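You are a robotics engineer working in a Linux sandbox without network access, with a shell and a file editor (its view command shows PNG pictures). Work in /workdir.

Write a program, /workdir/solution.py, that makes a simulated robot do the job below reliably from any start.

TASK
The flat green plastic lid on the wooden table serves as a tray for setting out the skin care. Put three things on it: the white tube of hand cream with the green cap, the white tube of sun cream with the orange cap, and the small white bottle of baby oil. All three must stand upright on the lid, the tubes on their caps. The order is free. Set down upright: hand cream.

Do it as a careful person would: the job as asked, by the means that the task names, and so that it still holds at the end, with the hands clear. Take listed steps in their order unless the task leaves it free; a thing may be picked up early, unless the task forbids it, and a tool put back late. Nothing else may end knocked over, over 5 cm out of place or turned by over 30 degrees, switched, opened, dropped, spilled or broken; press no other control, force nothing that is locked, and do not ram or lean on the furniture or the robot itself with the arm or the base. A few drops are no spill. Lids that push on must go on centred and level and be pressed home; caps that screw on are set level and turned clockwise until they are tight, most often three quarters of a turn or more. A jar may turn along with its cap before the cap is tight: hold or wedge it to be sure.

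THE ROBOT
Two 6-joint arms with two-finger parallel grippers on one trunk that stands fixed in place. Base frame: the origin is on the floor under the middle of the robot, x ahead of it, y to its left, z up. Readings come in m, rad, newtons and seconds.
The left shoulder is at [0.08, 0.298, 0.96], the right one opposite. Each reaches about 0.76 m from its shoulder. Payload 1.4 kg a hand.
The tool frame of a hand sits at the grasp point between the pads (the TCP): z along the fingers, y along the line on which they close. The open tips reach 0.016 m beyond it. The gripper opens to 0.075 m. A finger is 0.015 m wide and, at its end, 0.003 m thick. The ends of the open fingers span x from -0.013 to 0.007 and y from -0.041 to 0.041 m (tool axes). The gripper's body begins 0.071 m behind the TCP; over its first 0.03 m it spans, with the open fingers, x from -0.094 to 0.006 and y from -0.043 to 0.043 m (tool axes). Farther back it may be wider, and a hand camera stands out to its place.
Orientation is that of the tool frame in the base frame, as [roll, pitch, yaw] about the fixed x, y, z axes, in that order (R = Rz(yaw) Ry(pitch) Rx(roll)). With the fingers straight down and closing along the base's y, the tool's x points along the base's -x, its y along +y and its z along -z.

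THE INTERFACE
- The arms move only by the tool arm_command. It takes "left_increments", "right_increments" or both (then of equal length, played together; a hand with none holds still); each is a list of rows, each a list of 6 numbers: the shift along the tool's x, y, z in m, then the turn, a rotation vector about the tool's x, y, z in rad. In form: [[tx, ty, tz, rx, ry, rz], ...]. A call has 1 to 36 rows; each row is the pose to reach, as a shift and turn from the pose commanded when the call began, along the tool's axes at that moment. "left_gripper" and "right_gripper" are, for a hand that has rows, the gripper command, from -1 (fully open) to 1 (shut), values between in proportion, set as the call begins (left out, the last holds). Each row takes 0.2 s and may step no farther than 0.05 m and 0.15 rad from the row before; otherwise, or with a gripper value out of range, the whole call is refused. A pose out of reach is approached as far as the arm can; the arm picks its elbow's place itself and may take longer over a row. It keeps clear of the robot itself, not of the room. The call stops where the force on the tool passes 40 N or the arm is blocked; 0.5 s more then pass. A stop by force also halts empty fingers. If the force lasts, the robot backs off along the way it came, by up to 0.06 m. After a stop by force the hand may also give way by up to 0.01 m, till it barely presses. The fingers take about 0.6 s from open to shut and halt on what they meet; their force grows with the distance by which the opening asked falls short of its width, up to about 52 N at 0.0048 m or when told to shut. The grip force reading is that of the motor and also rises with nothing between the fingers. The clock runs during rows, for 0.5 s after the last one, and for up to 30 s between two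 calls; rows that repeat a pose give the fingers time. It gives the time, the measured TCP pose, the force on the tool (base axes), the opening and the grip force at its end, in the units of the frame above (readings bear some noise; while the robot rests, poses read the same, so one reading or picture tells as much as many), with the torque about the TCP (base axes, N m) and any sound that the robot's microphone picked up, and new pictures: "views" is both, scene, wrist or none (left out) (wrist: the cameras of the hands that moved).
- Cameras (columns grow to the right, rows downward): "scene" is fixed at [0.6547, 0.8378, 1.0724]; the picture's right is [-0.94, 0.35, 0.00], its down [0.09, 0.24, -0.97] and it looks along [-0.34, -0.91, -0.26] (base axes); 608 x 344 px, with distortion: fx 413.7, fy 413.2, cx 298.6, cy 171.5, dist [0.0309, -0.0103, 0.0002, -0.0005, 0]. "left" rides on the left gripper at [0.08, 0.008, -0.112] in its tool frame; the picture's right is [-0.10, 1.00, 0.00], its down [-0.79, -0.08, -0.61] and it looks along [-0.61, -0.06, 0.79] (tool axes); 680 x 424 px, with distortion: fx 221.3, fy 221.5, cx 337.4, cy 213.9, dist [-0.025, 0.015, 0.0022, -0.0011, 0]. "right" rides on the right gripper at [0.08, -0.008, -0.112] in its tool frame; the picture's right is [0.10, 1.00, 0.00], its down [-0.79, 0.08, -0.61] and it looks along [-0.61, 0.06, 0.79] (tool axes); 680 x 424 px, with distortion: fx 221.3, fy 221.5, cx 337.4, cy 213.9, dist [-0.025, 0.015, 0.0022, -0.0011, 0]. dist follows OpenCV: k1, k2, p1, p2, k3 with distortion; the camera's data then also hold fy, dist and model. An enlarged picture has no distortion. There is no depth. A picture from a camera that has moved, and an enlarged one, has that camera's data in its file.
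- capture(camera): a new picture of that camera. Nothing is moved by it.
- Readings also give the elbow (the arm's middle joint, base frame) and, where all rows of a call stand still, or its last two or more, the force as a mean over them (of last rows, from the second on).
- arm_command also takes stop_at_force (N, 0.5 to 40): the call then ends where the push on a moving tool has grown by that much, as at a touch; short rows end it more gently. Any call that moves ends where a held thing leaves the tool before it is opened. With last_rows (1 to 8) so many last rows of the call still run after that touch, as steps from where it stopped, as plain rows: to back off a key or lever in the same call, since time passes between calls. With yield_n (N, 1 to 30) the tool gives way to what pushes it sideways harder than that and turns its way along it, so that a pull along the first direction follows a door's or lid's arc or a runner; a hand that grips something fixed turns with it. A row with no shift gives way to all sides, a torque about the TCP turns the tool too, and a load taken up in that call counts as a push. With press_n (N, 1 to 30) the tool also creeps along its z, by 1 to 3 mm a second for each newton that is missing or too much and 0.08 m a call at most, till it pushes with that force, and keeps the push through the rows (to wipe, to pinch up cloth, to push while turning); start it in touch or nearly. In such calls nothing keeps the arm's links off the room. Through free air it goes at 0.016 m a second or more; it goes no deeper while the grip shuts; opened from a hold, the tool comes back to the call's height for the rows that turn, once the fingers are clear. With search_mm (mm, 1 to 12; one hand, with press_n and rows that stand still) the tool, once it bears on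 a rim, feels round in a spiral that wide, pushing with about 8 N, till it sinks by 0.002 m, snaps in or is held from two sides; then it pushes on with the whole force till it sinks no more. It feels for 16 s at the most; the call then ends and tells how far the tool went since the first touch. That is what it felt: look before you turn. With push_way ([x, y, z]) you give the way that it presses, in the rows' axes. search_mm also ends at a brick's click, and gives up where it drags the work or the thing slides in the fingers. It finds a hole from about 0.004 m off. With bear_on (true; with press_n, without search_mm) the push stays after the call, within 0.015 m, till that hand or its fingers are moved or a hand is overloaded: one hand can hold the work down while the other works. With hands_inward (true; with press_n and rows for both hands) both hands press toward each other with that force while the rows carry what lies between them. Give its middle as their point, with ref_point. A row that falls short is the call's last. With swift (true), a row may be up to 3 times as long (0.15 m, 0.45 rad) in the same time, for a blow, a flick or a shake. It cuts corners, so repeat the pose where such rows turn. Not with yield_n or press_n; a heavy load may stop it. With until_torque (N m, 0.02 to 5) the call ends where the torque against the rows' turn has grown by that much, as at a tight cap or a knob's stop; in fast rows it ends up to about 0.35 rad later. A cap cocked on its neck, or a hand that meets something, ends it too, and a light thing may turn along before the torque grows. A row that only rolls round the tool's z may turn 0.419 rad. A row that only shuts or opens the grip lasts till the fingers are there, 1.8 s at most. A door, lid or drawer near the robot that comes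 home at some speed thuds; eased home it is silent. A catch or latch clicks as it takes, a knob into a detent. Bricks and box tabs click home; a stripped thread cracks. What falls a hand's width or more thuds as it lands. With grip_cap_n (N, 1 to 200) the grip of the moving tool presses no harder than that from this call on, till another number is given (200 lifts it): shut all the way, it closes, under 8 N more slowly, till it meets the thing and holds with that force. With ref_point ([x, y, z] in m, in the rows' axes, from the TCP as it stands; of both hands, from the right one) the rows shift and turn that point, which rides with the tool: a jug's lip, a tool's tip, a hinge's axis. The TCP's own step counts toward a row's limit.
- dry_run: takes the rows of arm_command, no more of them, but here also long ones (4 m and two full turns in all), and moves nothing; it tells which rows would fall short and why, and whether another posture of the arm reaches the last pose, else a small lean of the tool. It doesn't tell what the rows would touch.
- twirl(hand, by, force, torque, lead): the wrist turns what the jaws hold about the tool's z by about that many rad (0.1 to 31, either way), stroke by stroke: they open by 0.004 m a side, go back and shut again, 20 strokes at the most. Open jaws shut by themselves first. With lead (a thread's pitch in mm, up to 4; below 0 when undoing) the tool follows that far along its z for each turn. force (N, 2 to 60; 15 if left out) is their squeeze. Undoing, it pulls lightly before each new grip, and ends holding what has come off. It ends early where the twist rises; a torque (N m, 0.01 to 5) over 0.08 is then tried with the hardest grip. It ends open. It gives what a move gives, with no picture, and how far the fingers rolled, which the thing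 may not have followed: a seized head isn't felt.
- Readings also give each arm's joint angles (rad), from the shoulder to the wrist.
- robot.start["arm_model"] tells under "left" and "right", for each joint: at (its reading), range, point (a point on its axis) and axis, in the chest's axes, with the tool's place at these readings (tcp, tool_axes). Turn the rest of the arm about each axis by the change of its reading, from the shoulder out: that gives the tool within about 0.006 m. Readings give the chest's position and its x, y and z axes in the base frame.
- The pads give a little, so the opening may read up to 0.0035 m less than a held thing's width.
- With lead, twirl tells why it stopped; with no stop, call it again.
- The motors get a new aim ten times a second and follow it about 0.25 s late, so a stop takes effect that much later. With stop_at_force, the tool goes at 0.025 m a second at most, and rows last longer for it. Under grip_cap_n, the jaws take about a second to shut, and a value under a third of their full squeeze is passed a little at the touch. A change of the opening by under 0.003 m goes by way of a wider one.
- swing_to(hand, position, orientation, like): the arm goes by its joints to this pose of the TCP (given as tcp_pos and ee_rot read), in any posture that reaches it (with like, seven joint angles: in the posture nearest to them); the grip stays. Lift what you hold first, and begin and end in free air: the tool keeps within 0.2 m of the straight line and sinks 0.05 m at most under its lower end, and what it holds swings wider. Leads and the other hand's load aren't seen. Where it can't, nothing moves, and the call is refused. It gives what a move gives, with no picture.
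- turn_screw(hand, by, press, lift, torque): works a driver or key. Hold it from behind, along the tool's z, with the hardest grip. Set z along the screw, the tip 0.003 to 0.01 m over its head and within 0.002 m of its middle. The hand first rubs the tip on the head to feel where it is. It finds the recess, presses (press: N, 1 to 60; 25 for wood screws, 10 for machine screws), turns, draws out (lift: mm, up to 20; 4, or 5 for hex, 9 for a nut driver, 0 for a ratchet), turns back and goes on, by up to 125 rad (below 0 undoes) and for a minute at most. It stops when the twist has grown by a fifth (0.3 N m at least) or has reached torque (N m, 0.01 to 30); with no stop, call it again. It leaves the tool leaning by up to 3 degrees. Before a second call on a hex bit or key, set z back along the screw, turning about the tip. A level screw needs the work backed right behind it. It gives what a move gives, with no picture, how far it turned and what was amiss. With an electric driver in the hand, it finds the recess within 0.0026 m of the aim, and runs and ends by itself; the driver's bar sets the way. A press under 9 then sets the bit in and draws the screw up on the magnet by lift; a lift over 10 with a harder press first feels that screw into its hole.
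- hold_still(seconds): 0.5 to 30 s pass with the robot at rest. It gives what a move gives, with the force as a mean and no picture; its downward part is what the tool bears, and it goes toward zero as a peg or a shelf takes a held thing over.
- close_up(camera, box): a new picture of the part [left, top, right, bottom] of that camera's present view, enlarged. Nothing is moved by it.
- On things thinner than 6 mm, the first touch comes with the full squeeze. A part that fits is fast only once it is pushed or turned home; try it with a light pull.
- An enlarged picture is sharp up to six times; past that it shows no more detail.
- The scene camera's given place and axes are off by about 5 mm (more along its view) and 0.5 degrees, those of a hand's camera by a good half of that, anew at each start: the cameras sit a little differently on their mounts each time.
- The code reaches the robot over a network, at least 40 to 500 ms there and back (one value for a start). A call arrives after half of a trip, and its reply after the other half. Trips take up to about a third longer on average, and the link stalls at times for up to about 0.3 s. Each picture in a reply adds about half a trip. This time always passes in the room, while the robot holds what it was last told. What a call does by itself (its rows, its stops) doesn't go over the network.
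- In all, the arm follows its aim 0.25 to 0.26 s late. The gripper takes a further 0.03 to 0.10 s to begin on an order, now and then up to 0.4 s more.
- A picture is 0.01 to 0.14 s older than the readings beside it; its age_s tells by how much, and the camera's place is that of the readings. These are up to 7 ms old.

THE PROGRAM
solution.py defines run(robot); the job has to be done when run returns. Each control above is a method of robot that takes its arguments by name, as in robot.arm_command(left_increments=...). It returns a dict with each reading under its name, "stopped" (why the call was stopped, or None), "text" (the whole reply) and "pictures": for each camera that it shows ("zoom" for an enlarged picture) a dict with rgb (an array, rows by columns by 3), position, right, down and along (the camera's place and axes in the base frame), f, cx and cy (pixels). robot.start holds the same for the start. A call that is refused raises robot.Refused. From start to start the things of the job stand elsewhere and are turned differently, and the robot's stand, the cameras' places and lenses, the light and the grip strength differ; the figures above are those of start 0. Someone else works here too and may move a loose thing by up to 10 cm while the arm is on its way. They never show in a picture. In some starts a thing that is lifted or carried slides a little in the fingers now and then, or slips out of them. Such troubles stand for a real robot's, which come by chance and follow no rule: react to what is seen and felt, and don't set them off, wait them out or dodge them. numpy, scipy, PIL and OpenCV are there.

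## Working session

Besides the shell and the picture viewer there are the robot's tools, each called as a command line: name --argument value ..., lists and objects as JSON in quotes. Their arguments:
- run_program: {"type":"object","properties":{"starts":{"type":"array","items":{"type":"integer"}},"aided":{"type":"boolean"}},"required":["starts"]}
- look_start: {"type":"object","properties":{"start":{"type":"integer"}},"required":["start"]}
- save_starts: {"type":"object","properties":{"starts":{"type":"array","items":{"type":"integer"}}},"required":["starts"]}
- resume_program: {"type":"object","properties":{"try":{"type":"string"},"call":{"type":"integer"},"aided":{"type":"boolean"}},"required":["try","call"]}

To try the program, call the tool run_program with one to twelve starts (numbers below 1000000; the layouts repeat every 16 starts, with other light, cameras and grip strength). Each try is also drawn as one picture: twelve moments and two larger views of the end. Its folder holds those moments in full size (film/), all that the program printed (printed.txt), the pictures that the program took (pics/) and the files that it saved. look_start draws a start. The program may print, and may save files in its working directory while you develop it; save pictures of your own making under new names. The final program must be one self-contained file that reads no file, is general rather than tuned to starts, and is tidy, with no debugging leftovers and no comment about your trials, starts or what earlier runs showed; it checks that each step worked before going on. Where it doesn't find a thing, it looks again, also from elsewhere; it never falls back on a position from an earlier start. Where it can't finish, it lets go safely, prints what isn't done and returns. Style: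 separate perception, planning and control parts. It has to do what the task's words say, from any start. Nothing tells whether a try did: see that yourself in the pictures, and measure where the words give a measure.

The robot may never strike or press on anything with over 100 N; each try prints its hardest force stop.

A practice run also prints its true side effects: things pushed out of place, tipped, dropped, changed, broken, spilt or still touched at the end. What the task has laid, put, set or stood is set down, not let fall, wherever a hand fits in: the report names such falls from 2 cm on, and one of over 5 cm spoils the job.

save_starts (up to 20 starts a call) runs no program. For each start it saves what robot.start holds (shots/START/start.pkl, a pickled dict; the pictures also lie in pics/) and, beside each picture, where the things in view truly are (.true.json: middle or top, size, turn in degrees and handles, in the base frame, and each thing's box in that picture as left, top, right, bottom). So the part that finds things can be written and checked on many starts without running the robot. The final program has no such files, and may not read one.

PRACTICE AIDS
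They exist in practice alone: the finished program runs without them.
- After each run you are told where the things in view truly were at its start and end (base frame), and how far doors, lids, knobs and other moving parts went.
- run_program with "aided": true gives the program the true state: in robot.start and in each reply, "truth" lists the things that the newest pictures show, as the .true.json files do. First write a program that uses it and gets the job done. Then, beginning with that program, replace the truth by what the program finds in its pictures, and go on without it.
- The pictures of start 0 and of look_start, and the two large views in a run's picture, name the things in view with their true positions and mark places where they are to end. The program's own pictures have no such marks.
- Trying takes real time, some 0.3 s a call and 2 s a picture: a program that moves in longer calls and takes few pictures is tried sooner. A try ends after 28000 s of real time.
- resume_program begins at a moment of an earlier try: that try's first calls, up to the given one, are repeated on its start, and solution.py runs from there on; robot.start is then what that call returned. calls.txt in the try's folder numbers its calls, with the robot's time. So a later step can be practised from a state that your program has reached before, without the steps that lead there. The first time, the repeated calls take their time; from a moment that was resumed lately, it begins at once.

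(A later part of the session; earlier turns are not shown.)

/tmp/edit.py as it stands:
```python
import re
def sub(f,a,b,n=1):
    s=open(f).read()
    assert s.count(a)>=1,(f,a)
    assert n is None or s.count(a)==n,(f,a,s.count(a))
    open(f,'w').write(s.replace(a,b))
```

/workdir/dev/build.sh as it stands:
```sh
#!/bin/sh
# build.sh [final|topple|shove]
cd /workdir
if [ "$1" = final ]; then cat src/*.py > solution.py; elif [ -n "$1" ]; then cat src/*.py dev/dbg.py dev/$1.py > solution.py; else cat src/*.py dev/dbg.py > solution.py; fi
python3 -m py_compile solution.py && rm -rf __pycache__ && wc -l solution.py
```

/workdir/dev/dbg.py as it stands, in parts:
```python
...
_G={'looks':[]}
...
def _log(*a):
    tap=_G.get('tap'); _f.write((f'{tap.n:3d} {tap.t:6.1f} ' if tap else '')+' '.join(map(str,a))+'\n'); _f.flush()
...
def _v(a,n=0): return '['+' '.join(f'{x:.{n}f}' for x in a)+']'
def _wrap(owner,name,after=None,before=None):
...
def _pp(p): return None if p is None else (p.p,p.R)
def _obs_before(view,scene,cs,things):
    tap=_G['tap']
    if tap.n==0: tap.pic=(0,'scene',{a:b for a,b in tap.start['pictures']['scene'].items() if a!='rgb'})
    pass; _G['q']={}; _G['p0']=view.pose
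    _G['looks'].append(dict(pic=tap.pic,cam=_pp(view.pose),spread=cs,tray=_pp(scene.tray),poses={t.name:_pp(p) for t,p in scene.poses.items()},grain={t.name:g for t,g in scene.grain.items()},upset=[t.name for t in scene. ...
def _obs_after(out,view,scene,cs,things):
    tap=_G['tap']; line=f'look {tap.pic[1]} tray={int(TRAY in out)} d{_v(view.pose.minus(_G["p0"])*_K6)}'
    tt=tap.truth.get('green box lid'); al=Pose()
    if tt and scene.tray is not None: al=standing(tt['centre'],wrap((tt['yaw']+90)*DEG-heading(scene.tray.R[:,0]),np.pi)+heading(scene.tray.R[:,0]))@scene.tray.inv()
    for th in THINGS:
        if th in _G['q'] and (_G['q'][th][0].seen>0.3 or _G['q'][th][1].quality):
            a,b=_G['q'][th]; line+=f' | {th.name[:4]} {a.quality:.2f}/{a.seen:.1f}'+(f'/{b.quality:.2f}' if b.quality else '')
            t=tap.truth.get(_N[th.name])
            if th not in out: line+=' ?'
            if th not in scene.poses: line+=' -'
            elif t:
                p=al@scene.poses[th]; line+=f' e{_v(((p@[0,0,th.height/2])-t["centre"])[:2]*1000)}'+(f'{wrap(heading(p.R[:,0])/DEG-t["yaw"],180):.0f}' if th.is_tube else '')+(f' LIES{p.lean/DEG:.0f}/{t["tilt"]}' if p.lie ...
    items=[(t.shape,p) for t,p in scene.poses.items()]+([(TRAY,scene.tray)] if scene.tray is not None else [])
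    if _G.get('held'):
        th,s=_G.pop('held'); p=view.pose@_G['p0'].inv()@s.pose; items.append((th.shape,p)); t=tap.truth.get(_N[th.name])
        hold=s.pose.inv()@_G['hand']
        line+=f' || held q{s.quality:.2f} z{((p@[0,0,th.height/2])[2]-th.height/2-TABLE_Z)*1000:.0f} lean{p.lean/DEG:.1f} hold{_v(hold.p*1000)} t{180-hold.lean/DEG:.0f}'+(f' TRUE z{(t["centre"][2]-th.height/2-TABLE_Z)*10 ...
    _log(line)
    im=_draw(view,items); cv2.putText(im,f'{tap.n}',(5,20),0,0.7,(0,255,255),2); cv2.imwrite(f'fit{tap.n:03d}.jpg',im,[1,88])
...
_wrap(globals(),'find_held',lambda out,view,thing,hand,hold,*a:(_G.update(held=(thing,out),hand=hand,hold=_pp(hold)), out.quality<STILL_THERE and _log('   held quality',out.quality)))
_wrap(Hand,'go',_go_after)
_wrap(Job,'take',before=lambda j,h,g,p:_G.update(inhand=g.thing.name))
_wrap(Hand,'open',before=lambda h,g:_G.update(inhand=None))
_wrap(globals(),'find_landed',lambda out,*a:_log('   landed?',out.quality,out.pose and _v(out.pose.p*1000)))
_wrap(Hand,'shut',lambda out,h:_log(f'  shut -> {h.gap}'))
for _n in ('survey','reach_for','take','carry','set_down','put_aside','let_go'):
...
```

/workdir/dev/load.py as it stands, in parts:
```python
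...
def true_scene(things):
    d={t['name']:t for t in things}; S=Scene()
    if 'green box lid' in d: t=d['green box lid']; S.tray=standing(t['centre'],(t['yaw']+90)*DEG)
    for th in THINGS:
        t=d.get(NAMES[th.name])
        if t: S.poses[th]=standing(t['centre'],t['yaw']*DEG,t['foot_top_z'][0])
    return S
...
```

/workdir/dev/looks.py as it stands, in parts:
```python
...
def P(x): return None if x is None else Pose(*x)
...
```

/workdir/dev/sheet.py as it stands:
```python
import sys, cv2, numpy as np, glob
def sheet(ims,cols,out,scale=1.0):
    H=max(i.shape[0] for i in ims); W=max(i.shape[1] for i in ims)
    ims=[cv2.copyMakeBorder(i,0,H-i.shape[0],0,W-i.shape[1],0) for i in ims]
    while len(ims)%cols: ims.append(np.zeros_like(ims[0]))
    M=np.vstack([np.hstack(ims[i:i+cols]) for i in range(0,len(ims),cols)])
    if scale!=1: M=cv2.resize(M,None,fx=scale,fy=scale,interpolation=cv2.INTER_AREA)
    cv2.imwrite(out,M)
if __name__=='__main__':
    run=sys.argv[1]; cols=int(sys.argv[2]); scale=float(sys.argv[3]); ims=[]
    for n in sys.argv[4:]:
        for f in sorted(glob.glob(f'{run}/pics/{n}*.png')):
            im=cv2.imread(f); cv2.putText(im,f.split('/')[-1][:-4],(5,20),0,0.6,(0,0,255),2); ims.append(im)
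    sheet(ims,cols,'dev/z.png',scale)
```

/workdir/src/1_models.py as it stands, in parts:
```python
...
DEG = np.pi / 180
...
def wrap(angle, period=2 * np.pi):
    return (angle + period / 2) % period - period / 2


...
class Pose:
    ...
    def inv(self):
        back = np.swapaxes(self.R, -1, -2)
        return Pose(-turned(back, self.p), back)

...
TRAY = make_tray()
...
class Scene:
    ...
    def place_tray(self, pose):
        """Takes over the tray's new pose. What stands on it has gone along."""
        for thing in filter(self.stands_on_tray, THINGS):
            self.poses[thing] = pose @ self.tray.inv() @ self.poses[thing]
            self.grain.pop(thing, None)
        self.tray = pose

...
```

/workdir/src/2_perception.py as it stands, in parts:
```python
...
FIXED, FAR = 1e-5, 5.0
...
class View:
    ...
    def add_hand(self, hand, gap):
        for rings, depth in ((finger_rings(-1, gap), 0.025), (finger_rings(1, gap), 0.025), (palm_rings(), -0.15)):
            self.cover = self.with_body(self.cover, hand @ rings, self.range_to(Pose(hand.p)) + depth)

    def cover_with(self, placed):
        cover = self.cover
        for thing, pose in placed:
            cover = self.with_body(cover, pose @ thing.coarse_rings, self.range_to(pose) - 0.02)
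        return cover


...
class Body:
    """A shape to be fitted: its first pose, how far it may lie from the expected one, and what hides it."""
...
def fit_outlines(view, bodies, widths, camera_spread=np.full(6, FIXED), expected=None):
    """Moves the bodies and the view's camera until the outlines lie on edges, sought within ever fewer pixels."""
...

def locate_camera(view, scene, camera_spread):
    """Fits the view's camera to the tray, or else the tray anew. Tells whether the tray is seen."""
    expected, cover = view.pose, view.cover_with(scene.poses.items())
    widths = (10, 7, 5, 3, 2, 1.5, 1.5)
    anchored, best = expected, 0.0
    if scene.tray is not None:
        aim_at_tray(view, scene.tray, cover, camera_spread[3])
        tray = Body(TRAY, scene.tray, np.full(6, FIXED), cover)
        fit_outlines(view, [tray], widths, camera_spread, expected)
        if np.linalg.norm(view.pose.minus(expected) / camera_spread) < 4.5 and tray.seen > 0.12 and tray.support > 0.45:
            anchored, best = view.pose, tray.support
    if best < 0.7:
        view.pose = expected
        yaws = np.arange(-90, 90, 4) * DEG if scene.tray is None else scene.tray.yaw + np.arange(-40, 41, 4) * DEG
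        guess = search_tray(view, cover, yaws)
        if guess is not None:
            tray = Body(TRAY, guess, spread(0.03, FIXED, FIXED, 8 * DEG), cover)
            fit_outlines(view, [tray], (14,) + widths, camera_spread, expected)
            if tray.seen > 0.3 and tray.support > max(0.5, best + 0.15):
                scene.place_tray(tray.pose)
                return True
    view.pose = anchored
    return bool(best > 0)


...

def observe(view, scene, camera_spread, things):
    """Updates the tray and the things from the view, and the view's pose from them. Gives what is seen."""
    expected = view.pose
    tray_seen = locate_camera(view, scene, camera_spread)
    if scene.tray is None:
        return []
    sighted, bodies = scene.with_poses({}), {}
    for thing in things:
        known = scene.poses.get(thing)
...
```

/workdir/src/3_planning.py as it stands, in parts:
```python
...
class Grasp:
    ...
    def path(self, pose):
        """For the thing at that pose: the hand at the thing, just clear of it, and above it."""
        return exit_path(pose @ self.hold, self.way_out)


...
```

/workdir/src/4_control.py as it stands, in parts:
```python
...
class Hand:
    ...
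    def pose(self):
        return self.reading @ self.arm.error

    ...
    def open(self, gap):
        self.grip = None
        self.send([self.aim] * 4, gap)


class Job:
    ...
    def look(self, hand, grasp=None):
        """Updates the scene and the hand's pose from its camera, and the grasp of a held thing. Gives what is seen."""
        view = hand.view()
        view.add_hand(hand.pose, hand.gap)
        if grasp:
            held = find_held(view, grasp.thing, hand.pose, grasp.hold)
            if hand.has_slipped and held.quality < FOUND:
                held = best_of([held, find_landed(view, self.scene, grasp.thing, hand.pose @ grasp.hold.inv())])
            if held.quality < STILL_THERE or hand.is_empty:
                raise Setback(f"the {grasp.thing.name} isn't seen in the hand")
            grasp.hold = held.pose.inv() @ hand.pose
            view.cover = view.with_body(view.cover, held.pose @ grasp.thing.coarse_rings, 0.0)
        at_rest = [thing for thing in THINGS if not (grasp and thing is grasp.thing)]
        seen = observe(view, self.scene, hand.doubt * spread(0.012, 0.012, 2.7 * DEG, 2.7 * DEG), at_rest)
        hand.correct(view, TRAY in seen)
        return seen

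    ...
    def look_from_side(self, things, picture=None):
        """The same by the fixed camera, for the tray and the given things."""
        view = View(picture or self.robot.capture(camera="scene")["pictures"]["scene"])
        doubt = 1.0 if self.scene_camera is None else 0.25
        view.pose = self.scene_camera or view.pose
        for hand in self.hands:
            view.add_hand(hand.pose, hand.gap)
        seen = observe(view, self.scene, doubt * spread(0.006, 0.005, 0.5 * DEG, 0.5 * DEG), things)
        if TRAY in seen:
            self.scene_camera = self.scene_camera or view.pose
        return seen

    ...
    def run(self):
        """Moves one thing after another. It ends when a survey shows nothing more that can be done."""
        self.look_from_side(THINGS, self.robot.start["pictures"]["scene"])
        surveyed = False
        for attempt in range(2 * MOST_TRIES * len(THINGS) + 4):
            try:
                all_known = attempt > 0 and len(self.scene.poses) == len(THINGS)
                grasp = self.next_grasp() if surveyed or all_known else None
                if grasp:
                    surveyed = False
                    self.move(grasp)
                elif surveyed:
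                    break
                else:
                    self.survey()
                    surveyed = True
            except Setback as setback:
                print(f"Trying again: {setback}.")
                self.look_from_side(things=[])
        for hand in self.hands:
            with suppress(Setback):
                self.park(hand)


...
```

```bash
cd /workdir; cat > dev/tr.py <<'E'
exec(open('/workdir/dev/looks.py').read())
for run in sys.argv[1:]:
    last=None
    for L in pickle.load(open(f'{run}/looks.pkl','rb'))['looks']:
        if L['tray'] is None: continue
        T=true_scene(L['truth'].values()).tray; tr=P(L['tray']); e=np.r_[(tr.p-T.p)[:2]*1000,wrap(tr.yaw-T.yaw,np.pi)/DEG]
        if last is None or np.abs(e-last).max()>0.5: print(run,'before',L['pic'][:2],e)
        last=e
E
timeout 100 python3 dev/tr.py runs/018_start{48,54,51,56,57,58,59,60}
```

```text
runs/018_start48 before (3, 'left') [-12.7   4.6  -0.6]
runs/018_start48 before (41, 'left') [-3.4 32.3 10.2]
runs/018_start48 before (70, 'left') [36.7 18.8 24.1]
runs/018_start48 before (71, 'scene') [-67.   31.3   9.6]
runs/018_start48 before (74, 'left') [-12.5   4.5  -0.6]
runs/018_start48 before (80, 'right') [-38.5  59.1   7.6]
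runs/018_start48 before (85, 'scene') [-63.4  24.8   8. ]
runs/018_start48 before (88, 'left') [-12.6   4.5  -0.6]
runs/018_start48 before (93, 'scene') [-48.3  49.2  10. ]
runs/018_start48 before (96, 'left') [-12.6   4.5  -0.6]
runs/018_start48 before (127, 'left') [-20.4  33.    4.4]
runs/018_start54 before (3, 'left') [-1.2  0.4  0.2]
runs/018_start54 before (10, 'left') [26.  32.6 -9.3]
runs/018_start54 before (12, 'left') [ -1.5 -18.1   0. ]
runs/018_start54 before (40, 'left') [-28.6  76.4   9.7]
runs/018_start54 before (41, 'scene') [-26.9 -22.9   2.2]
runs/018_start54 before (44, 'left') [-0.7  0.3  0.3]
runs/018_start54 before (46, 'left') [-27.8 -15.2   2.3]
runs/018_start54 before (56, 'scene') [-0.8  0.3  0.2]
runs/018_start54 before (69, 'left') [-0.3  9.7  1. ]
runs/018_start51 before (3, 'left') [-3.7  5.6 -0.1]
runs/018_start51 before (73, 'left') [34.5 86.5 -8. ]
runs/018_start51 before (75, 'left') [-0.3 10.  -0.5]
runs/018_start56 before (3, 'left') [-1.9  6.4 -0.3]
runs/018_start57 before (3, 'left') [-1.3 -1.9  0. ]
runs/018_start57 before (49, 'left') [ 32.7  11.9 -14.9]
runs/018_start57 before (51, 'left') [-2.  -4.2 -0.1]
runs/018_start57 before (78, 'left') [-23.   82.  -12.9]
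runs/018_start57 before (102, 'right') [-1.4 -1.9  0. ]
runs/018_start58 before (3, 'left') [ 1.7 -3.8  0.2]
runs/018_start58 before (74, 'right') [ 70.7 -19.8   6.4]
runs/018_start58 before (76, 'right') [ 2.1 -5.1  0.1]
runs/018_start59 before (3, 'left') [11.9 14.4  0.5]
runs/018_start59 before (10, 'left') [-14.1  46.5 -12.8]
runs/018_start59 before (12, 'left') [18.3 -0.1  0.6]
runs/018_start59 before (75, 'right') [11.7 14.8  0.5]
runs/018_start60 before (3, 'left') [-1.6 12.3 -0.1]
runs/018_start60 before (43, 'left') [-24.   18.4   5.6]
runs/018_start60 before (81, 'left') [-1.7 12.9 -0.2]
```

```bash
cd /workdir; timeout 200 python3 dev/tr.py runs/016_* runs/011_* runs/010_* runs/015_* runs/014_* | grep -v "(3, 'left')"; grep -h "look" runs/016_*/log.txt | grep -v scene | sed 's/.*d\[\([^]]*\)\].*/\1/' | python3 -c "
import sys,numpy as np
A=np.array([list(map(float,l.split())) for l in sys.stdin if len(l.split())==6]); print(len(A)); print(np.percentile(np.abs(A),[50,90,99,100],axis=0))"
```

```text
runs/016_start41 before (6, 'right') [ 1.4  7.4 -0.6]
runs/010_start8 before (89, 'right') [ -4.1 -21.1  -3.3]
runs/015_start4 before (37, 'scene') [-2.3 -3.2  0.3]
runs/015_start7 before (29, 'scene') [-16.7  -6.3   0.6]
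runs/015_start8 before (41, 'scene') [ 2.9 -7.1 -0.3]
runs/015_start9 before (31, 'scene') [-3.2  6.7  0.1]
runs/015_start9 before (85, 'right') [ 12.1 -14.1   1.4]
217
[[ 1.    1.    1.    0.    0.    0.  ]
 [ 4.4   5.    4.    1.    1.    1.  ]
 [ 9.    9.84  6.    3.    4.    2.84]
 [12.   12.    8.    3.    4.    3.  ]]
```

```bash
cd /workdir; python3 - <<'E'
exec(open('/tmp/edit.py').read())
f='src/2_perception.py'
sub(f,'''def locate_camera(view, scene, camera_spread):
    """Fits the view's camera to the tray, or else the tray anew. Tells whether the tray is seen."""''','''def locate_camera(view, scene, camera_spread, tray_is_sure):
    """Fits the view's camera to the tray, and tells whether that is seen.

    If the tray shows far from where it should, it has been moved, unless its place is sure.
    """''')
sub(f,'''                scene.place_tray(tray.pose)
''','''                if tray_is_sure:
                    view.pose = scene.tray @ tray.pose.inv() @ view.pose
                else:
                    scene.place_tray(tray.pose)
''')
sub(f,'''def observe(view, scene, camera_spread, things):''','''def observe(view, scene, camera_spread, things, tray_is_sure=False):''')
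sub(f,'''locate_camera(view, scene, camera_spread)
''','''locate_camera(view, scene, camera_spread, tray_is_sure)
''')
f='src/4_control.py'
sub(f,'''        view = hand.view()
        view.add_hand(hand.pose, hand.gap)
        if grasp:''','''        tray_is_sure = TRAY in self.look_from_side(things=[])
        view = hand.view()
        view.add_hand(hand.pose, hand.gap)
        if grasp:''')
sub(f,'''2.7 * DEG, 2.7 * DEG), at_rest)''','''2.7 * DEG, 2.7 * DEG), at_rest, tray_is_sure)''')
sub(f,'''                self.look_from_side(things=[])
        for hand''','''        for hand''')
f='dev/dbg.py'
sub(f,"def _obs_before(view,scene,cs,things):","def _obs_before(view,scene,cs,things,sure=False):")
sub(f,"def _obs_after(out,view,scene,cs,things):\n    tap=_G['tap'];","""def _obs_after(out,view,scene,cs,things,sure=False):
    tap=_G['tap']
    if not things:
        b=Body(TRAY,scene.tray,np.full(6,FIXED),view.cover_with(scene.poses.items())); fit_outlines(view,[b],(1.5,)); _G['side']=f'side{int(TRAY in out)}/{b.support:.2f}/{b.seen:.1f}'; return
   """)
sub(f,"""line=f'look {tap.pic[1]} tray""","""line=f'look {tap.pic[1]} {_G.pop("side","")} tray""")
sub(f,"_wrap(Hand,'go',_go_after)","""_wrap(Hand,'go',_go_after)
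def _tray_after(out,S,p):
    t=_G['tap'].truth.get('green box lid')
    if t: _log('   PLACE TRAY by',_G['tap'].pic[1],_v((p.p-t['centre'])[:2]*1000),f"{wrap(p.yaw/DEG-t['yaw']-90,180):.1f}")
_wrap(Scene,'place_tray',_tray_after)""")
E
dev/build.sh shove
```

```text
1674 solution.py
```

run_program --starts '[48,54,57,59,61,62]' --aided true

```text
start 48: the program ran to its end; ended at 173 s after 130 calls; force stops 0; side effects: none; picture: runs/019_start48/film.png
truly, at the start (base frame, m): hand cream tube middle [0.489, -0.029, 0.822], turned -13.0 degrees; green box lid middle [0.6, 0.228, 0.759], turned -90.0 degrees; sun cream tube middle [0.358, 0.105, 0.822], turned 57.0 degrees; baby oil bottle middle [0.346, 0.356, 0.818], turned -167.0 degrees; lid middle [0.346, 0.356, 0.879], turned -167.0 degrees; clamp light button middle [0.253, 0.573, 0.846], slid to -0.0 (shut 0.0, open 0.003)
truly, at the end (base frame, m): hand cream tube middle [0.604, 0.121, 0.835], turned -23.0 degrees; green box lid middle [0.6, 0.228, 0.759], turned -90.0 degrees; sun cream tube middle [0.589, 0.225, 0.835], turned -1.0 degrees; baby oil bottle middle [0.6, 0.334, 0.832], turned -151.0 degrees; lid middle [0.6, 0.334, 0.893], turned -151.0 degrees
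truly, parts that move: clamp light button slides from 0 (shut) to 3 (open) mm: -0 at the start, -0 to -0 on the way, -0 at the end
Trying again: the hand cream or its neighbours aren't as they were.

start 54: the program ran to its end; ended at 255 s after 146 calls; force stops 0; side effects: none; picture: runs/019_start54/film.png
truly, at the start (base frame, m): hand cream tube middle [0.386, -0.015, 0.822], turned 66.0 degrees; green box lid middle [0.6, 0.232, 0.759], turned -90.0 degrees; sun cream tube middle [0.422, 0.136, 0.822], turned 76.0 degrees; baby oil bottle middle [0.406, 0.411, 0.818], turned -108.0 degrees; lid middle [0.406, 0.411, 0.879], turned -108.0 degrees; clamp light button middle [0.253, 0.623, 0.846], slid to -0.0 (shut 0.0, open 0.003)
truly, at the end (base frame, m): hand cream tube middle [0.581, 0.125, 0.835], turned 155.0 degrees; green box lid middle [0.6, 0.232, 0.759], turned -90.0 degrees; sun cream tube middle [0.609, 0.233, 0.835], turned 167.0 degrees; baby oil bottle middle [0.6, 0.335, 0.832], turned -122.0 degrees; lid middle [0.6, 0.335, 0.893], turned -122.0 degrees
truly, parts that move: clamp light button slides from 0 (shut) to 3 (open) mm: -0 at the start, -0 to -0 on the way, -0 at the end
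Trying again: the hand cream or its neighbours aren't as they were.
Trying again: the hand cream isn't seen where it should be.

start 57: the program ran to its end; ended at 307 s after 158 calls; force stops 0; side effects: none; picture: runs/019_start57/film.png
truly, at the start (base frame, m): hand cream tube middle [0.413, -0.227, 0.822], turned 27.0 degrees; green box lid middle [0.65, -0.023, 0.759], turned -90.0 degrees; sun cream tube middle [0.394, -0.064, 0.822], turned -116.0 degrees; baby oil bottle middle [0.406, 0.051, 0.818], turned -3.0 degrees; lid middle [0.406, 0.051, 0.879], turned -3.0 degrees
truly, at the end (base frame, m): hand cream tube middle [0.655, -0.125, 0.835], turned 18.0 degrees; green box lid middle [0.65, -0.023, 0.759], turned -90.0 degrees; sun cream tube middle [0.586, -0.002, 0.835], turned -34.0 degrees; baby oil bottle middle [0.608, 0.081, 0.832], turned 2.0 degrees
truly, parts that move: clamp light button slides from 0 (shut) to 3 (open) mm: -0 at the start, -0 to -0 on the way, -0 at the end
Trying again: the sun cream isn't seen where it should be.
Trying again: the left hand fell short: stopped in row 4 (left hand): the held thing left the tool; the commanded pose is now the measured one.

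start 59: the program ran to its end; ended at 365 s after 287 calls; force stops 0; side effects: none; picture: runs/019_start59/film.png
truly, at the start (base frame, m): hand cream tube middle [0.549, -0.281, 0.822], turned -66.0 degrees; green box lid middle [0.7, 0.051, 0.759], turned -90.0 degrees; sun cream tube middle [0.478, -0.026, 0.822], turned 179.0 degrees; baby oil bottle middle [0.462, 0.056, 0.818], turned 79.0 degrees; lid middle [0.462, 0.056, 0.879], turned 79.0 degrees; clamp light button middle [0.353, 0.523, 0.846], slid to -0.0 (shut 0.0, open 0.003)
truly, at the end (base frame, m): hand cream tube middle [0.647, -0.054, 0.835], turned 19.0 degrees; green box lid middle [0.7, 0.051, 0.759], turned -90.0 degrees; sun cream tube middle [0.636, 0.051, 0.835], turned 160.0 degrees; baby oil bottle middle [0.664, 0.159, 0.832], turned 143.0 degrees
truly, parts that move: clamp light button slides from 0 (shut) to 3 (open) mm: -0 at the start, -0 to -0 on the way, -0 at the end
Trying again: the left hand fell short: stopped in row 4 (left hand): the held thing left the tool; the commanded pose is now the measured one.
Trying again: the left hand fell short: out of reach.
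Trying again: the hand cream or its neighbours aren't as they were.
Trying again: the right hand fell short: stopped in row 4 (right hand): the held thing left the tool; the commanded pose is now the measured one.
Trying again: what the right hand holds has slid in its fingers.
Trying again: what the right hand holds has slid in its fingers.

start 61: the program ran to its end; ended at 182 s after 123 calls; force stops 0; side effects: none; picture: runs/019_start61/film.png
truly, at the start (base frame, m): hand cream tube middle [0.461, -0.151, 0.822], turned -38.0 degrees; green box lid middle [0.65, 0.098, 0.759], turned -90.0 degrees; sun cream tube middle [0.477, -0.014, 0.822], turned 116.0 degrees; baby oil bottle middle [0.458, 0.098, 0.818], turned -6.0 degrees; lid middle [0.458, 0.098, 0.879], turned -6.0 degrees
truly, at the end (base frame, m): hand cream tube middle [0.608, -0.01, 0.835], turned -11.0 degrees; green box lid middle [0.65, 0.098, 0.759], turned -90.0 degrees; sun cream tube middle [0.638, 0.088, 0.835], turned 163.0 degrees; baby oil bottle middle [0.65, 0.203, 0.832], turned 12.0 degrees; lid middle [0.65, 0.203, 0.893], turned 12.0 degrees
truly, parts that move: clamp light button slides from 0 (shut) to 3 (open) mm: -0 at the start, -0 to -0 on the way, -0 at the end

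start 62: the program ran to its end; ended at 192 s after 117 calls; force stops 0; side effects: none; picture: runs/019_start62/film.png
truly, at the start (base frame, m): hand cream tube middle [0.46, -0.147, 0.822], turned -5.0 degrees; green box lid middle [0.65, 0.02, 0.759], turned -90.0 degrees; sun cream tube middle [0.443, 0.036, 0.822], turned 49.0 degrees; baby oil bottle middle [0.448, 0.163, 0.818], turned 154.0 degrees; lid middle [0.448, 0.163, 0.879], turned 154.0 degrees
truly, at the end (base frame, m): hand cream tube middle [0.607, -0.083, 0.835], turned 23.0 degrees; green box lid middle [0.65, 0.02, 0.759], turned -90.0 degrees; sun cream tube middle [0.588, 0.018, 0.835], turned -21.0 degrees; baby oil bottle middle [0.65, 0.127, 0.832], turned 170.0 degrees
truly, parts that move: clamp light button slides from 0 (shut) to 3 (open) mm: -0 at the start, -0 to -0 on the way, -0 at the end
```

```bash
cd /workdir; grep -E "SHOVE tray|PLACE TRAY|SETBACK|TRUTH" runs/019_*/log.txt | cut -d/ -f2- | cut -c1-150; grep -oh "side[01]/[0-9.]*/[0-9.]*" runs/019_*/log.txt | python3 -c "
import sys,numpy as np
A=np.array([list(map(float,l[4:].split('/'))) for l in sys.stdin]); print(len(A),A[:,0].mean()); print(np.percentile(A[:,1:],[0,2,10,50],axis=0))"
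```

```text
019_start48/log.txt:  0    0.0    PLACE TRAY by scene [-13 5] -0.6
019_start48/log.txt: 13   22.1 SETBACK the hand cream or its neighbours aren't as they were
019_start48/log.txt: 50   69.1 SHOVE tray [9 28 0]
019_start48/log.txt: 53   72.2    PLACE TRAY by scene [-13 4] -0.6
019_start48/log.txt: 88  117.0 SHOVE tray [40 -14 0]
019_start48/log.txt: 91  120.1    PLACE TRAY by scene [-13 5] -0.5
019_start54/log.txt:  0    0.0    PLACE TRAY by scene [-1 0] 0.2
019_start54/log.txt:  8   14.8 SHOVE tray [27 32 0]
019_start54/log.txt: 12   21.7    PLACE TRAY by scene [-1 1] 0.1
019_start54/log.txt: 47   70.7 SHOVE tray [-27 94 0]
019_start54/log.txt: 50   76.1    PLACE TRAY by scene [-1 0] 0.3
019_start54/log.txt: 89  128.2 SETBACK the hand cream or its neighbours aren't as they were
019_start54/log.txt: 94  138.9 SETBACK the hand cream isn't seen where it should be
019_start57/log.txt:  0    0.0    PLACE TRAY by scene [-1 -2] 0.0
019_start57/log.txt: 12   21.7 SETBACK the sun cream isn't seen where it should be
019_start57/log.txt: 61  164.8 SHOVE tray [34 14 0]
019_start57/log.txt: 65  171.3    PLACE TRAY by scene [-1 -2] 0.0
019_start57/log.txt: 75  186.2 SETBACK the left hand fell short: stopped in row 4 (left hand): the held thing left the tool; the commanded pose is now
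019_start57/log.txt:115  249.0 SHOVE tray [-21 86 0]
019_start57/log.txt:118  253.3    PLACE TRAY by scene [-1 -2] 0.1
019_start59/log.txt:  0    0.0    PLACE TRAY by scene [12 14] 0.5
019_start59/log.txt:  8   14.3 SHOVE tray [-26 32 0]
019_start59/log.txt: 12   21.3    PLACE TRAY by scene [12 15] 0.5
019_start59/log.txt: 22   36.5 SETBACK the left hand fell short: stopped in row 4 (left hand): the held thing left the tool; the commanded pose is now
019_start59/log.txt: 43   65.4 SETBACK what the left hand holds has slid in its fingers
019_start59/log.txt: 45   65.4 SETBACK the baby oil isn't seen in the hand
019_start59/log.txt: 47   65.4 SETBACK the baby oil isn't seen in the hand
019_start59/log.txt: 49   65.4 SETBACK the baby oil isn't seen in the hand
019_start59/log.txt: 51   72.5 SETBACK what the left hand holds has slid in its fingers
019_start59/log.txt: 52   74.2 SETBACK the left hand fell short: out of reach
019_start59/log.txt:148  191.9 SETBACK the hand cream or its neighbours aren't as they were
019_start59/log.txt:161  210.6 SETBACK the right hand fell short: stopped in row 4 (right hand): the held thing left the tool; the commanded pose is n
019_start59/log.txt:168  218.4    TRUTH moved hand cream tube [0.56, -0.295, 0.823] -> [0.556, -0.29, 0.822] -64.0 0
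019_start59/log.txt:191  246.1 SETBACK what the right hand holds has slid in its fingers
019_start59/log.txt:227  288.7 SETBACK what the right hand holds has slid in its fingers
019_start59/log.txt:234  296.9    TRUTH moved hand cream tube [0.641, -0.282, 0.824] -> [0.632, -0.272, 0.822] -41.0 0
019_start61/log.txt:  0    0.0    PLACE TRAY by scene [3 -1] 0.2
019_start61/log.txt:  8   16.1 SHOVE tray [39 9 0]
019_start61/log.txt: 12   23.3    PLACE TRAY by scene [3 -1] 0.2
019_start61/log.txt: 45   69.6 SHOVE tray [43 14 0]
019_start61/log.txt: 48   73.3    PLACE TRAY by scene [3 -0] 0.3
019_start61/log.txt: 78  115.4 SHOVE tray [27 59 0]
019_start61/log.txt: 81  118.4    PLACE TRAY by scene [4 -1] 0.2
019_start62/log.txt:  0    0.0    PLACE TRAY by scene [-5 9] -0.5
019_start62/log.txt:  8   16.3 SHOVE tray [40 -78 0]
019_start62/log.txt: 12   24.2    PLACE TRAY by scene [-6 10] -0.5
019_start62/log.txt: 77  126.1 SHOVE tray [-25 64 0]
019_start62/log.txt: 81  133.4    PLACE TRAY by scene [-6 9] -0.5
198 1.0
[[0.85   0.3   ]
 [0.8988 0.694 ]
 [0.947  0.8   ]
 [0.97   0.9   ]]
```

```bash
cd /workdir; grep -B12 -A14 "SETBACK the left hand fell short: out of" runs/019_start59/log.txt | cut -c1-330;  grep -B5 -A4 "SETBACK the sun cream isn" runs/019_start57/log.txt | cut -c1-200; grep -B5 -A4 "SETBACK the hand cream isn" runs/019_start54/log.txt | cut -c1-200
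```

```text
 45   65.4 == carry
 47   65.4    held quality 0.29411918149283256
 47   65.4    landed? 0.0 None
 47   65.4 SETBACK the baby oil isn't seen in the hand
 47   65.4 == carry
 49   65.4    held quality 0.30106057008090936
 49   65.4    landed? 0.3998499212225244 [449 74 756]
 49   65.4 SETBACK the baby oil isn't seen in the hand
 50   70.4   go l [457 82 852] az-65 t40 miss[2.1 -3.3 7.5 -0.9 -0.9 -0.2] bias[0 -1 1] gap41.5
 51   72.5 SETBACK what the left hand holds has slid in its fingers
 51   72.5 == let_go
 52   74.2    !! arm_command None ["left hand out of reach, approached as far as the arm can: row 1 (row 1: the arm can't take that pose from this posture; short by 0.0 m and 0.087 rad)"]
 52   74.2 SETBACK the left hand fell short: out of reach
 52   74.2 == reach_for baby oil left out(0.05, 0.05) gap0.075
 54   76.5   go l [465 69 950] az-66 t44 miss[-10.5 14.4 -27.4 0.5 0.7 0.2] bias[5 -7 14] gap75.1
 55   77.9   go l [456 128 950] az-78 t35 miss[-4.6 5.5 -14.2 -0.0 0.0 0.2] bias[7 -10 20] gap75.1
 57   77.9 look left side1/0.97/1.0 tray=1 d[-5 -10 -0 -0 1 -0] | hand 0.32/0.5 ? e[0 -1]0 | sun  0.80/0.5 e[2 -1]0 | baby 0.90/1.0 e[3 -8] || held q0.30 z-7 lean2.4 hold[-2 12 114] t40 TRUE z-2 tilt0
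 58   80.6   go l [449 124 882] az-78 t40 miss[-2.6 4.9 -7.7 0.3 0.2 -0.3] bias[9 -12 20] gap75.1
 60   80.6 look left side1/0.97/1.0 tray=1 d[-1 2 1 -0 0 0] | sun  0.00/0.4 ? e[2 -1]0 | baby 0.83/1.0 e[2 -8]
 61   85.0   go l [459 75 832] az-78 t40 miss[0.4 3.8 -5.9 -0.2 -0.1 -0.1] bias[9 -14 20] gap75.1
 62   86.1   go l [459 75 832] az-78 t40 miss[-0.2 1.6 -5.7 0.2 -0.1 0.3] bias[9 -15 20] gap75.1
 63   87.1   go l [459 75 832] az-78 t40 miss[-0.3 0.7 -4.8 -0.0 -0.1 0.3] bias[9 -15 20] gap75.1
 65   87.1 look left side1/0.97/1.0 tray=1 d[1 3 -2 0 -0 1] | baby 0.75/0.8 e[2 -10]
 66   90.1   go l [459 73 832] az-78 t40 miss[-0.3 0.3 -5.6 -0.1 0.0 0.1] bias[9 -15 20] gap75.1
 67   91.1   go l [459 73 832] az-78 t40 miss[-0.6 -0.1 -5.4 -0.1 0.0 0.1] bias[9 -15 20] gap75.1
 68   92.2   go l [459 73 832] az-78 t40 miss[-0.6 -0.1 -5.4 -0.1 0.0 0.1] bias[9 -15 20] gap75.1
 70   92.2 look left side1/0.97/1.0 tray=1 d[0 -0 -0 0 -0 0] | baby 0.74/0.8 e[2 -10]
  8   15.5 look right side1/0.97/0.9 tray=1 d[2 -12 -5 -1 4 1] | hand 0.97/1.0 e[0 3]-2 | sun  1.03/1.0 e[2 2]1 | baby 0.75/1.0 e[-0 -0]
  8   15.5 SHOVE target sun cream [13 -87 0]
  8   15.5 == reach_for sun cream right out(0.05, 0.05) gap0.075
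 10   21.7   go r [350 -112 950] az-34 t35 miss[-0.1 0.1 0.3 -0.0 0.2 0.1] bias[-1 1 1] gap74.9
 12   21.7 look right side1/0.97/0.9 tray=1 d[12 -4 2 -6 1 0] | hand 1.05/0.9 e[0 1]-2 | sun  0.12/1.0 ? -
 12   21.7 SETBACK the sun cream isn't seen where it should be
 12   21.7 == survey
 13   26.0   go r [300 -405 1040] az0 t20 miss[-0.8 1.1 -1.8 0.4 0.2 -0.0] bias[-1 0 2] gap74.9
 14   28.2   go l [290 195 1090] az-26 t25 miss[1.0 -0.8 -0.7 0.3 0.3 0.0] bias[-1 -0 2] gap74.9
 16   28.2 look left side1/0.97/0.9 tray=1 d[-1 -1 1 -0 0 0] | hand 0.88/1.0 e[-0 3]-2 | sun  0.00/0.0/1.13 e[3 -1]1 | baby 0.76/1.0 e[2 1]
 89  128.2 SETBACK the hand cream or its neighbours aren't as they were
 89  128.2 == reach_for hand cream left out(0.05, 0.05) gap0.068
 91  132.4   go l [323 6 954] az41 t32 miss[0.4 -0.3 0.0 0.0 0.0 -0.0] bias[0 -1 1] gap68.1
 92  138.9   go l [407 51 950] az-108 t35 miss[0.1 -0.7 1.0 0.1 -0.1 0.1] bias[0 -0 0] gap68.1
 94  138.9 look left side1/0.98/0.9 tray=0 d[0 0 0 0 0 0] | hand 0.33/1.0/0.64 ? -
 94  138.9 SETBACK the hand cream isn't seen where it should be
 94  138.9 == survey
 95  146.2   go l [290 195 1090] az5 t25 miss[-1.1 0.3 2.8 -0.4 -0.7 -0.0] bias[1 -0 -1] gap75.1
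 97  146.2 look left side1/0.97/0.9 tray=1 d[7 1 -2 2 -3 -1] | hand 0.00/0.0/1.15 e[1 3]-1 | sun  1.02/1.0 e[-1 0]3 | baby 1.03/1.0 e[-1 -0]
 98  175.3   go l [300 405 1040] az0 t20 miss[2.3 1.1 -1.1 0.2 0.6 0.1] bias[-0 -1 -1] gap75.1
```

```bash
cd /workdir; sed -n '/^ 19 /,/^ 47 /p' runs/019_start59/log.txt | cut -c1-200; python3 - <<'E'
import pickle,glob,cv2,sys
d=pickle.load(open('runs/019_start59/looks.pkl','rb'))
for n in range(40,56):
    r=d['log'][n]
    if r.get('t'): print(n,r.get('t'),r.get('left_tcp_pos'),r.get('left_ee_rot'),r.get('left_finger_gap'),r.get('left_wrist_force'),r['left_joint angles'],[(t['centre'],t['yaw'],t['tilt']) for t in r.get('truth',[]) if 'baby' in t['name']])
print(d['log'][52]['text'][:700])
E
ls runs/019_start59/pics/*left.png | head -16 | xargs -n1 basename | tr '\n' ' '
```

```text
 19   28.3 look left side1/0.97/1.0 tray=1 d[-0 -0 1 0 0 0] | baby 0.78/0.8 e[1 -1]
 19   28.3 == take
 20   33.4   shut -> 0.0473
 22   36.5    !! arm_command stopped in row 4 (left hand): the held thing left the tool; the commanded pose is now the measured one []
 22   36.5 SETBACK the left hand fell short: stopped in row 4 (left hand): the held thing left the tool; the commanded pose is now the measured one
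 22   36.5 == put_aside
 22   36.5 == carry
 24   36.5 look left side1/0.97/1.0 tray=1 d[0 -0 -2 0 -0 -0] | hand 0.88/0.7 e[0 -1]0 | sun  0.79/0.5 e[1 -0]0 || held q0.72 z-9 lean0.7 hold[3 -4 126] t39 TRUE z-1 tilt0
 24   36.5 == let_go
 26   43.0   go l [435 101 919] az-41 t40 miss[-1.6 0.6 -1.0 -0.0 0.3 0.0] bias[1 -0 0] gap75.1
 28   43.0 look left side1/0.97/1.0 tray=1 d[0 -1 -1 -0 -0 -0] | hand 0.00/0.4 ? e[0 -1]0 | sun  1.10/0.7 e[2 1]0 | baby 0.83/1.0 e[1 1]
 29   46.1   go l [423 111 951] az-41 t35 miss[0.6 1.3 0.2 -0.1 -0.4 0.2] bias[0 -1 0] gap75.1
 29   46.1 == reach_for baby oil left out(0.05, 0.05) gap0.075
 31   48.3   go l [436 138 950] az-65 t35 miss[0.7 -2.4 -0.3 0.1 0.2 -0.1] bias[0 0 1] gap75.1
 33   48.3 look left side1/0.97/1.0 tray=1 d[-6 2 1 -1 2 -0] | hand 0.44/0.5 ? e[0 -1]0 | sun  0.83/0.5 e[1 0]0 | baby 0.86/1.0 e[2 -0]
 34   51.4   go l [443 123 882] az-65 t40 miss[-1.6 -0.1 -1.6 0.0 0.2 -0.1] bias[1 0 1] gap75.1
 36   51.4 look left side1/0.97/1.0 tray=1 d[-1 3 1 0 0 1] | sun  0.00/0.4 ? e[1 0]0 | baby 0.92/1.0 e[2 -1]
 37   55.7   go l [464 77 832] az-65 t40 miss[1.6 1.2 2.4 -0.2 0.1 -0.1] bias[0 -0 0] gap75.1
 38   56.9   go l [464 77 832] az-65 t40 miss[-0.7 0.6 -1.1 0.2 -0.1 0.1] bias[0 -1 1] gap75.1
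 40   56.9 look left side1/0.97/1.0 tray=1 d[1 1 -0 0 -0 -0] | baby 0.87/0.8 e[2 -3]
 40   56.9 == take
 41   62.3   shut -> 0.0474
 43   65.4 SETBACK what the left hand holds has slid in its fingers
 43   65.4 == put_aside
 43   65.4 == carry
 45   65.4    held quality 0.29353169802795565
 45   65.4    landed? 0.0 None
 45   65.4 SETBACK the baby oil isn't seen in the hand
 45   65.4 == carry
 47   65.4    held quality 0.29411918149283256
41 62.3 [0.4485, 0.0618, 0.8408] [3.073, 0.754, 1.913] 0.0474 [-3.5, 2.8, 0.4] [0.44, 0.461, 0.0, 1.962, 0.087, 1.121, -0.611] [([0.453, 0.063, 0.819], 80.0, 0)]
42 63.5 [0.4415, 0.0648, 0.8423] [3.109, 0.722, 1.937] 0.0474 [-2.0, 1.1, -3.7] [0.442, 0.45, 0.0, 1.95, 0.15, 1.124, -0.611] [([0.444, 0.067, 0.819], 80.0, 3)]
43 65.4 [0.4442, 0.0638, 0.8721] [3.089, 0.728, 1.928] 0.0417 [1.6, -0.8, -3.6] [0.445, 0.394, 0.0, 1.901, 0.243, 1.134, -0.609] [([0.442, 0.07, 0.82], 85.0, 10)]
50 70.4 [0.4441, 0.0629, 0.8713] [3.056, 0.773, 1.903] 0.0415 [6.1, -2.7, 1.7] [0.442, 0.374, 0.0, 1.963, 0.15, 1.117, -0.606] [([0.442, 0.068, 0.82], 85.0, 8)]
51 72.5 [0.4487, 0.0553, 0.8732] [3.039, 0.815, 1.874] 0.0348 [-2.2, 1.4, 5.4] [0.443, 0.382, 0.0, 1.967, 0.098, 1.091, -0.604] [([0.446, 0.065, 0.82], 82.0, 5)]
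52 74.2 [0.4499, 0.0538, 0.876] [3.034, 0.823, 1.869] 0.0751 [-0.7, -0.6, 1.0] [0.443, 0.379, 0.0, 1.965, 0.094, 1.087, -0.602] [([0.446, 0.067, 0.818], 72.0, 0)]
54 76.5 [0.4396, 0.068, 0.935] [3.048, 0.81, 1.883] 0.0751 [1.3, -1.0, -3.4] [0.422, 0.243, 0.0, 1.881, 0.339, 1.08, -0.618] [([0.446, 0.067, 0.818], 72.0, 0)]
55 77.9 [0.4337, 0.1202, 0.9474] [3.093, 0.674, 1.693] 0.0751 [-3.6, 0.7, -0.9] [0.304, 0.302, 0.0, 1.663, 0.808, 0.991, -1.016] [([0.446, 0.067, 0.818], 72.0, 0)]
t: 74.2
left_tcp_pos: [0.4499, 0.0538, 0.876]
left_ee_rot: [3.034, 0.823, 1.869]
left_wrist_force: [-0.7, -0.6, 1.0]
left_mean force: [-0.56, 0.1, -0.07]
left_torque: [-0.07, -0.02, 0.02]
left_finger_gap: 0.0751
left_gripper_force: 0.0
left_joint angles: [0.443, 0.379, 0.0, 1.965, 0.094, 1.087, -0.602]
left_elbow: [0.1685, 0.2482, 1.2059]
left hand out of reach, approached as far as the arm can: row 1 (row 1: the arm can't take that pose from this posture; short by 0.0 m and 0.087 rad)
right_tcp_pos: [0.2919, -0.4059, 1.0385]
right_ee_rot: [3.136, 0.359, 3.134]
right_wrist_force: [0.5, -0.8, 0.0]
right_mean force: [0.21, 0.24, 0.07]
right_torque: [-0.02, 0.01, -0.02]
right_finger_gap: 0.0748
000_left.png 005_left.png 016_left.png 019_left.png 022_left.png 028_left.png 033_left.png 039_left.png 042_left.png 047_left.png 053_left.png 055_left.png 057_left.png 067_left.png 070_left.png 076_left.png 
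```

```bash
cd /workdir; python3 - <<'E'
import cv2,sys
sys.path.insert(0,'dev')
from sheet import sheet
sheet([cv2.imread(f'runs/019_start59/pics/{n}.png') for n in ('047_left','053_left','028_left','052_scene')],2,'dev/z.png',1)
E
sed -n 46,64p runs/019_start59/calls.txt | cut -c1-220
```

```text
46 66.6 s capture
47 66.9 s capture
48 67.4 s capture
49 67.8 s capture
50 70.4 s arm_command
51 72.5 s arm_command
52 74.2 s arm_command
53 74.7 s dry_run
54 76.5 s arm_command
55 77.9 s arm_command
56 78.0 s capture
57 78.3 s capture
58 80.6 s arm_command
59 80.7 s capture
60 81.1 s capture
61 85.0 s arm_command
62 86.1 s arm_command
63 87.1 s arm_command
64 87.2 s capture
```

View /workdir/dev/z.png

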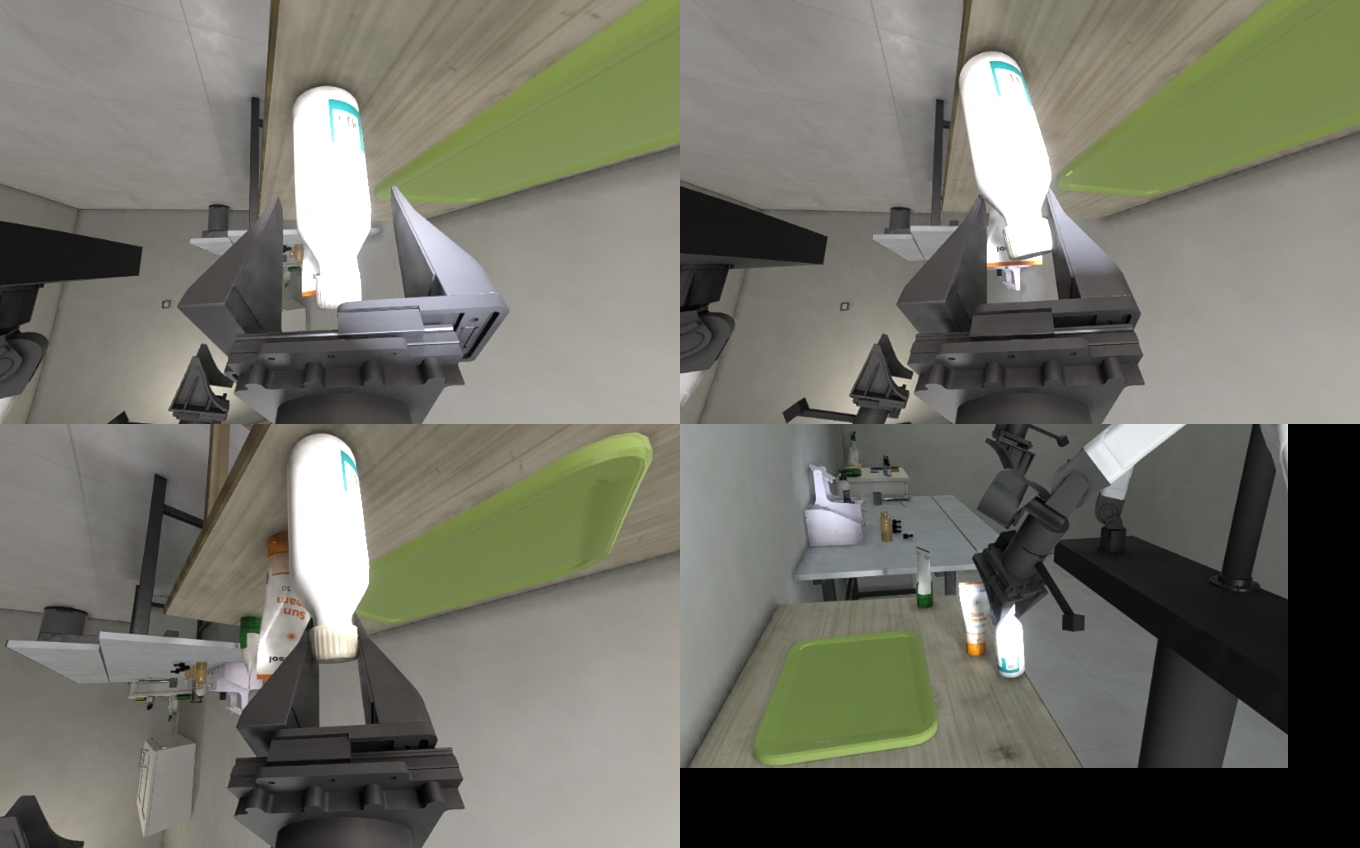

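```bash
cd /workdir; cat > solution.py <<'E'
import numpy as np
def run(robot):
    def show(r): print(r['left_tcp_pos'],r['left_ee_rot'],r['left_wrist_force'],r['left_finger_gap'],r['stopped'] if 'stopped' in r else None,[l for l in r.get('text','').split('\n') if 'reach' in l or 'command' in l])
    show(robot.start)
    Z=[[0]*6]*4
    show(robot.arm_command(left_increments=Z,left_gripper=-1))
    show(robot.arm_command(left_increments=Z))
    show(robot.arm_command(left_increments=[[0,0,-0.005*k,0,0,0] for k in range(1,11)]))
    show(robot.arm_command(left_increments=[[0,0,0.002*k,0,0,0] for k in range(1,11)]))
E
python3 - <<'E'
import pickle
d=pickle.load(open('runs/018_start54/looks.pkl','rb'))
for n in range(52,62):
    r=d['log'][n]
    if r.get('t'): print(n,r.get('left_tcp_pos'),r.get('left_ee_rot'),[l for l in r['text'].split('\n') if 'reach' in l])
E
sed -n '/^ 50 /,/^ 62 /p' runs/018_start54/log.txt | cut -c1-140
```

```text
52 [0.4368, 0.1874, 0.9239] [-3.035, 0.551, 1.204] []
55 [0.4367, 0.1877, 0.9241] [-3.035, 0.551, 1.204] ['left hand out of reach, approached as far as the arm can: row 1 (row 1: joint 4 at its end (1 is at the shoulder); short by 0.005 m and 0.017 rad)']
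58 [0.4366, 0.1872, 0.9318] [-3.056, 0.546, 1.199] ['left hand out of reach, approached as far as the arm can: row 2 (row 2: joint 4 at its end (1 is at the shoulder); short by 0.009 m and 0.0 rad)']
61 [0.4204, 0.2034, 0.9387] [-3.074, 0.536, 1.501] []
 50   86.8 look left tray=1 d[-3 -8 1 -1 -1 -0] | hand 0.68/0.9 e[-25 -16]-13 | sun  0.77/1.0 e[-1 19]12
 50   86.8 SETBACK the sun cream or its neighbours aren't as they were
 51   90.2   go l [418 179 895] az-115 t35 miss[-6.0 -2.3 -7.2 -0.2 1.5 -0.4] bias[-2 -1 -2] gap68.7
 52   91.9   go l [424 192 950] az-115 t35 miss[-3.4 -1.6 -11.9 0.1 1.5 -0.3] bias[-0 -0 4] gap68.7
 53   91.9 look scene tray=1 d[-0 0 0 0 -0 -0]
 53   91.9 == reach_for sun cream left out(0.05, 0.05) gap0.068
 55   94.1    !! arm_command None ['left hand out of reach, approached as far as the arm can: row 1 (row 1: joint 4 at its end (1 is at the 
 55   94.1 SETBACK the left hand fell short: out of reach
 56   94.1 look scene tray=1 d[-0 -0 0 0 -0 -0]
 56   94.1 == reach_for sun cream left out(0.05, 0.05) gap0.068
 58   96.3    !! arm_command None ['left hand out of reach, approached as far as the arm can: row 2 (row 2: joint 4 at its end (1 is at the 
 58   96.3 SETBACK the left hand fell short: out of reach
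 59   96.3 look scene tray=1 d[0 -0 0 0 -0 -0]
 59   96.3 == reach_for sun cream left out(0.05, 0.05) gap0.068
 61   99.6   go l [404 200 950] az-97 t35 miss[-1.1 1.3 2.3 0.3 -0.5 -0.1] bias[1 -1 -1] gap68.7
 62   99.6 look left tray=1 d[13 5 -6 3 -1 1] | hand 0.23/0.7 ? e[-43 -40]-11 | sun  0.44/1.0/1.01 e[-0 4]-0
```

resume_program --try "019_start59" --call 51 --aided true

```text
start 59: the program ran to its end; ended at 79 s after 4 calls; force stops 0; side effects: none; picture: runs/020_start59/film.png
truly, at the start (base frame, m): hand cream tube middle [0.549, -0.281, 0.822], turned -66.0 degrees; green box lid middle [0.7, 0.051, 0.759], turned -90.0 degrees; sun cream tube middle [0.478, -0.026, 0.822], turned 179.0 degrees; baby oil bottle middle [0.462, 0.056, 0.818], turned 79.0 degrees; lid middle [0.462, 0.056, 0.879], turned 79.0 degrees; clamp light button middle [0.353, 0.523, 0.846], slid to -0.0 (shut 0.0, open 0.003)
truly, at the end (base frame, m): hand cream tube middle [0.549, -0.281, 0.822], turned -66.0 degrees; green box lid middle [0.7, 0.051, 0.759], turned -90.0 degrees; sun cream tube middle [0.478, -0.026, 0.822], turned 179.0 degrees; baby oil bottle middle [0.441, 0.069, 0.818], turned 79.0 degrees; lid middle [0.441, 0.069, 0.879], turned 79.0 degrees; clamp light button middle [0.353, 0.523, 0.846], slid to -0.0 (shut 0.0, open 0.003)
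truly, parts that move: clamp light button slides from 0 (shut) to 3 (open) mm: -0 at the start, -0 to -0 on the way, -0 at the end
[0.4442, 0.0635, 0.8621] [3.054, 0.773, 1.901] [-0.3, -0.2, 4.7] 0.047 None []
[0.4429, 0.0652, 0.8541] [3.07, 0.757, 1.915] [-0.9, 0.2, 1.1] 0.0749 None []
[0.4428, 0.0653, 0.854] [3.07, 0.756, 1.915] [0.1, 0.2, 1.7] 0.0749 None []
[0.4288, 0.0967, 0.8842] [3.067, 0.743, 1.917] [6.1, -4.1, -0.5] 0.0749 None []
[0.4295, 0.0889, 0.8718] [3.075, 0.742, 1.915] [-3.0, 1.3, 1.0] 0.0749 None []
```

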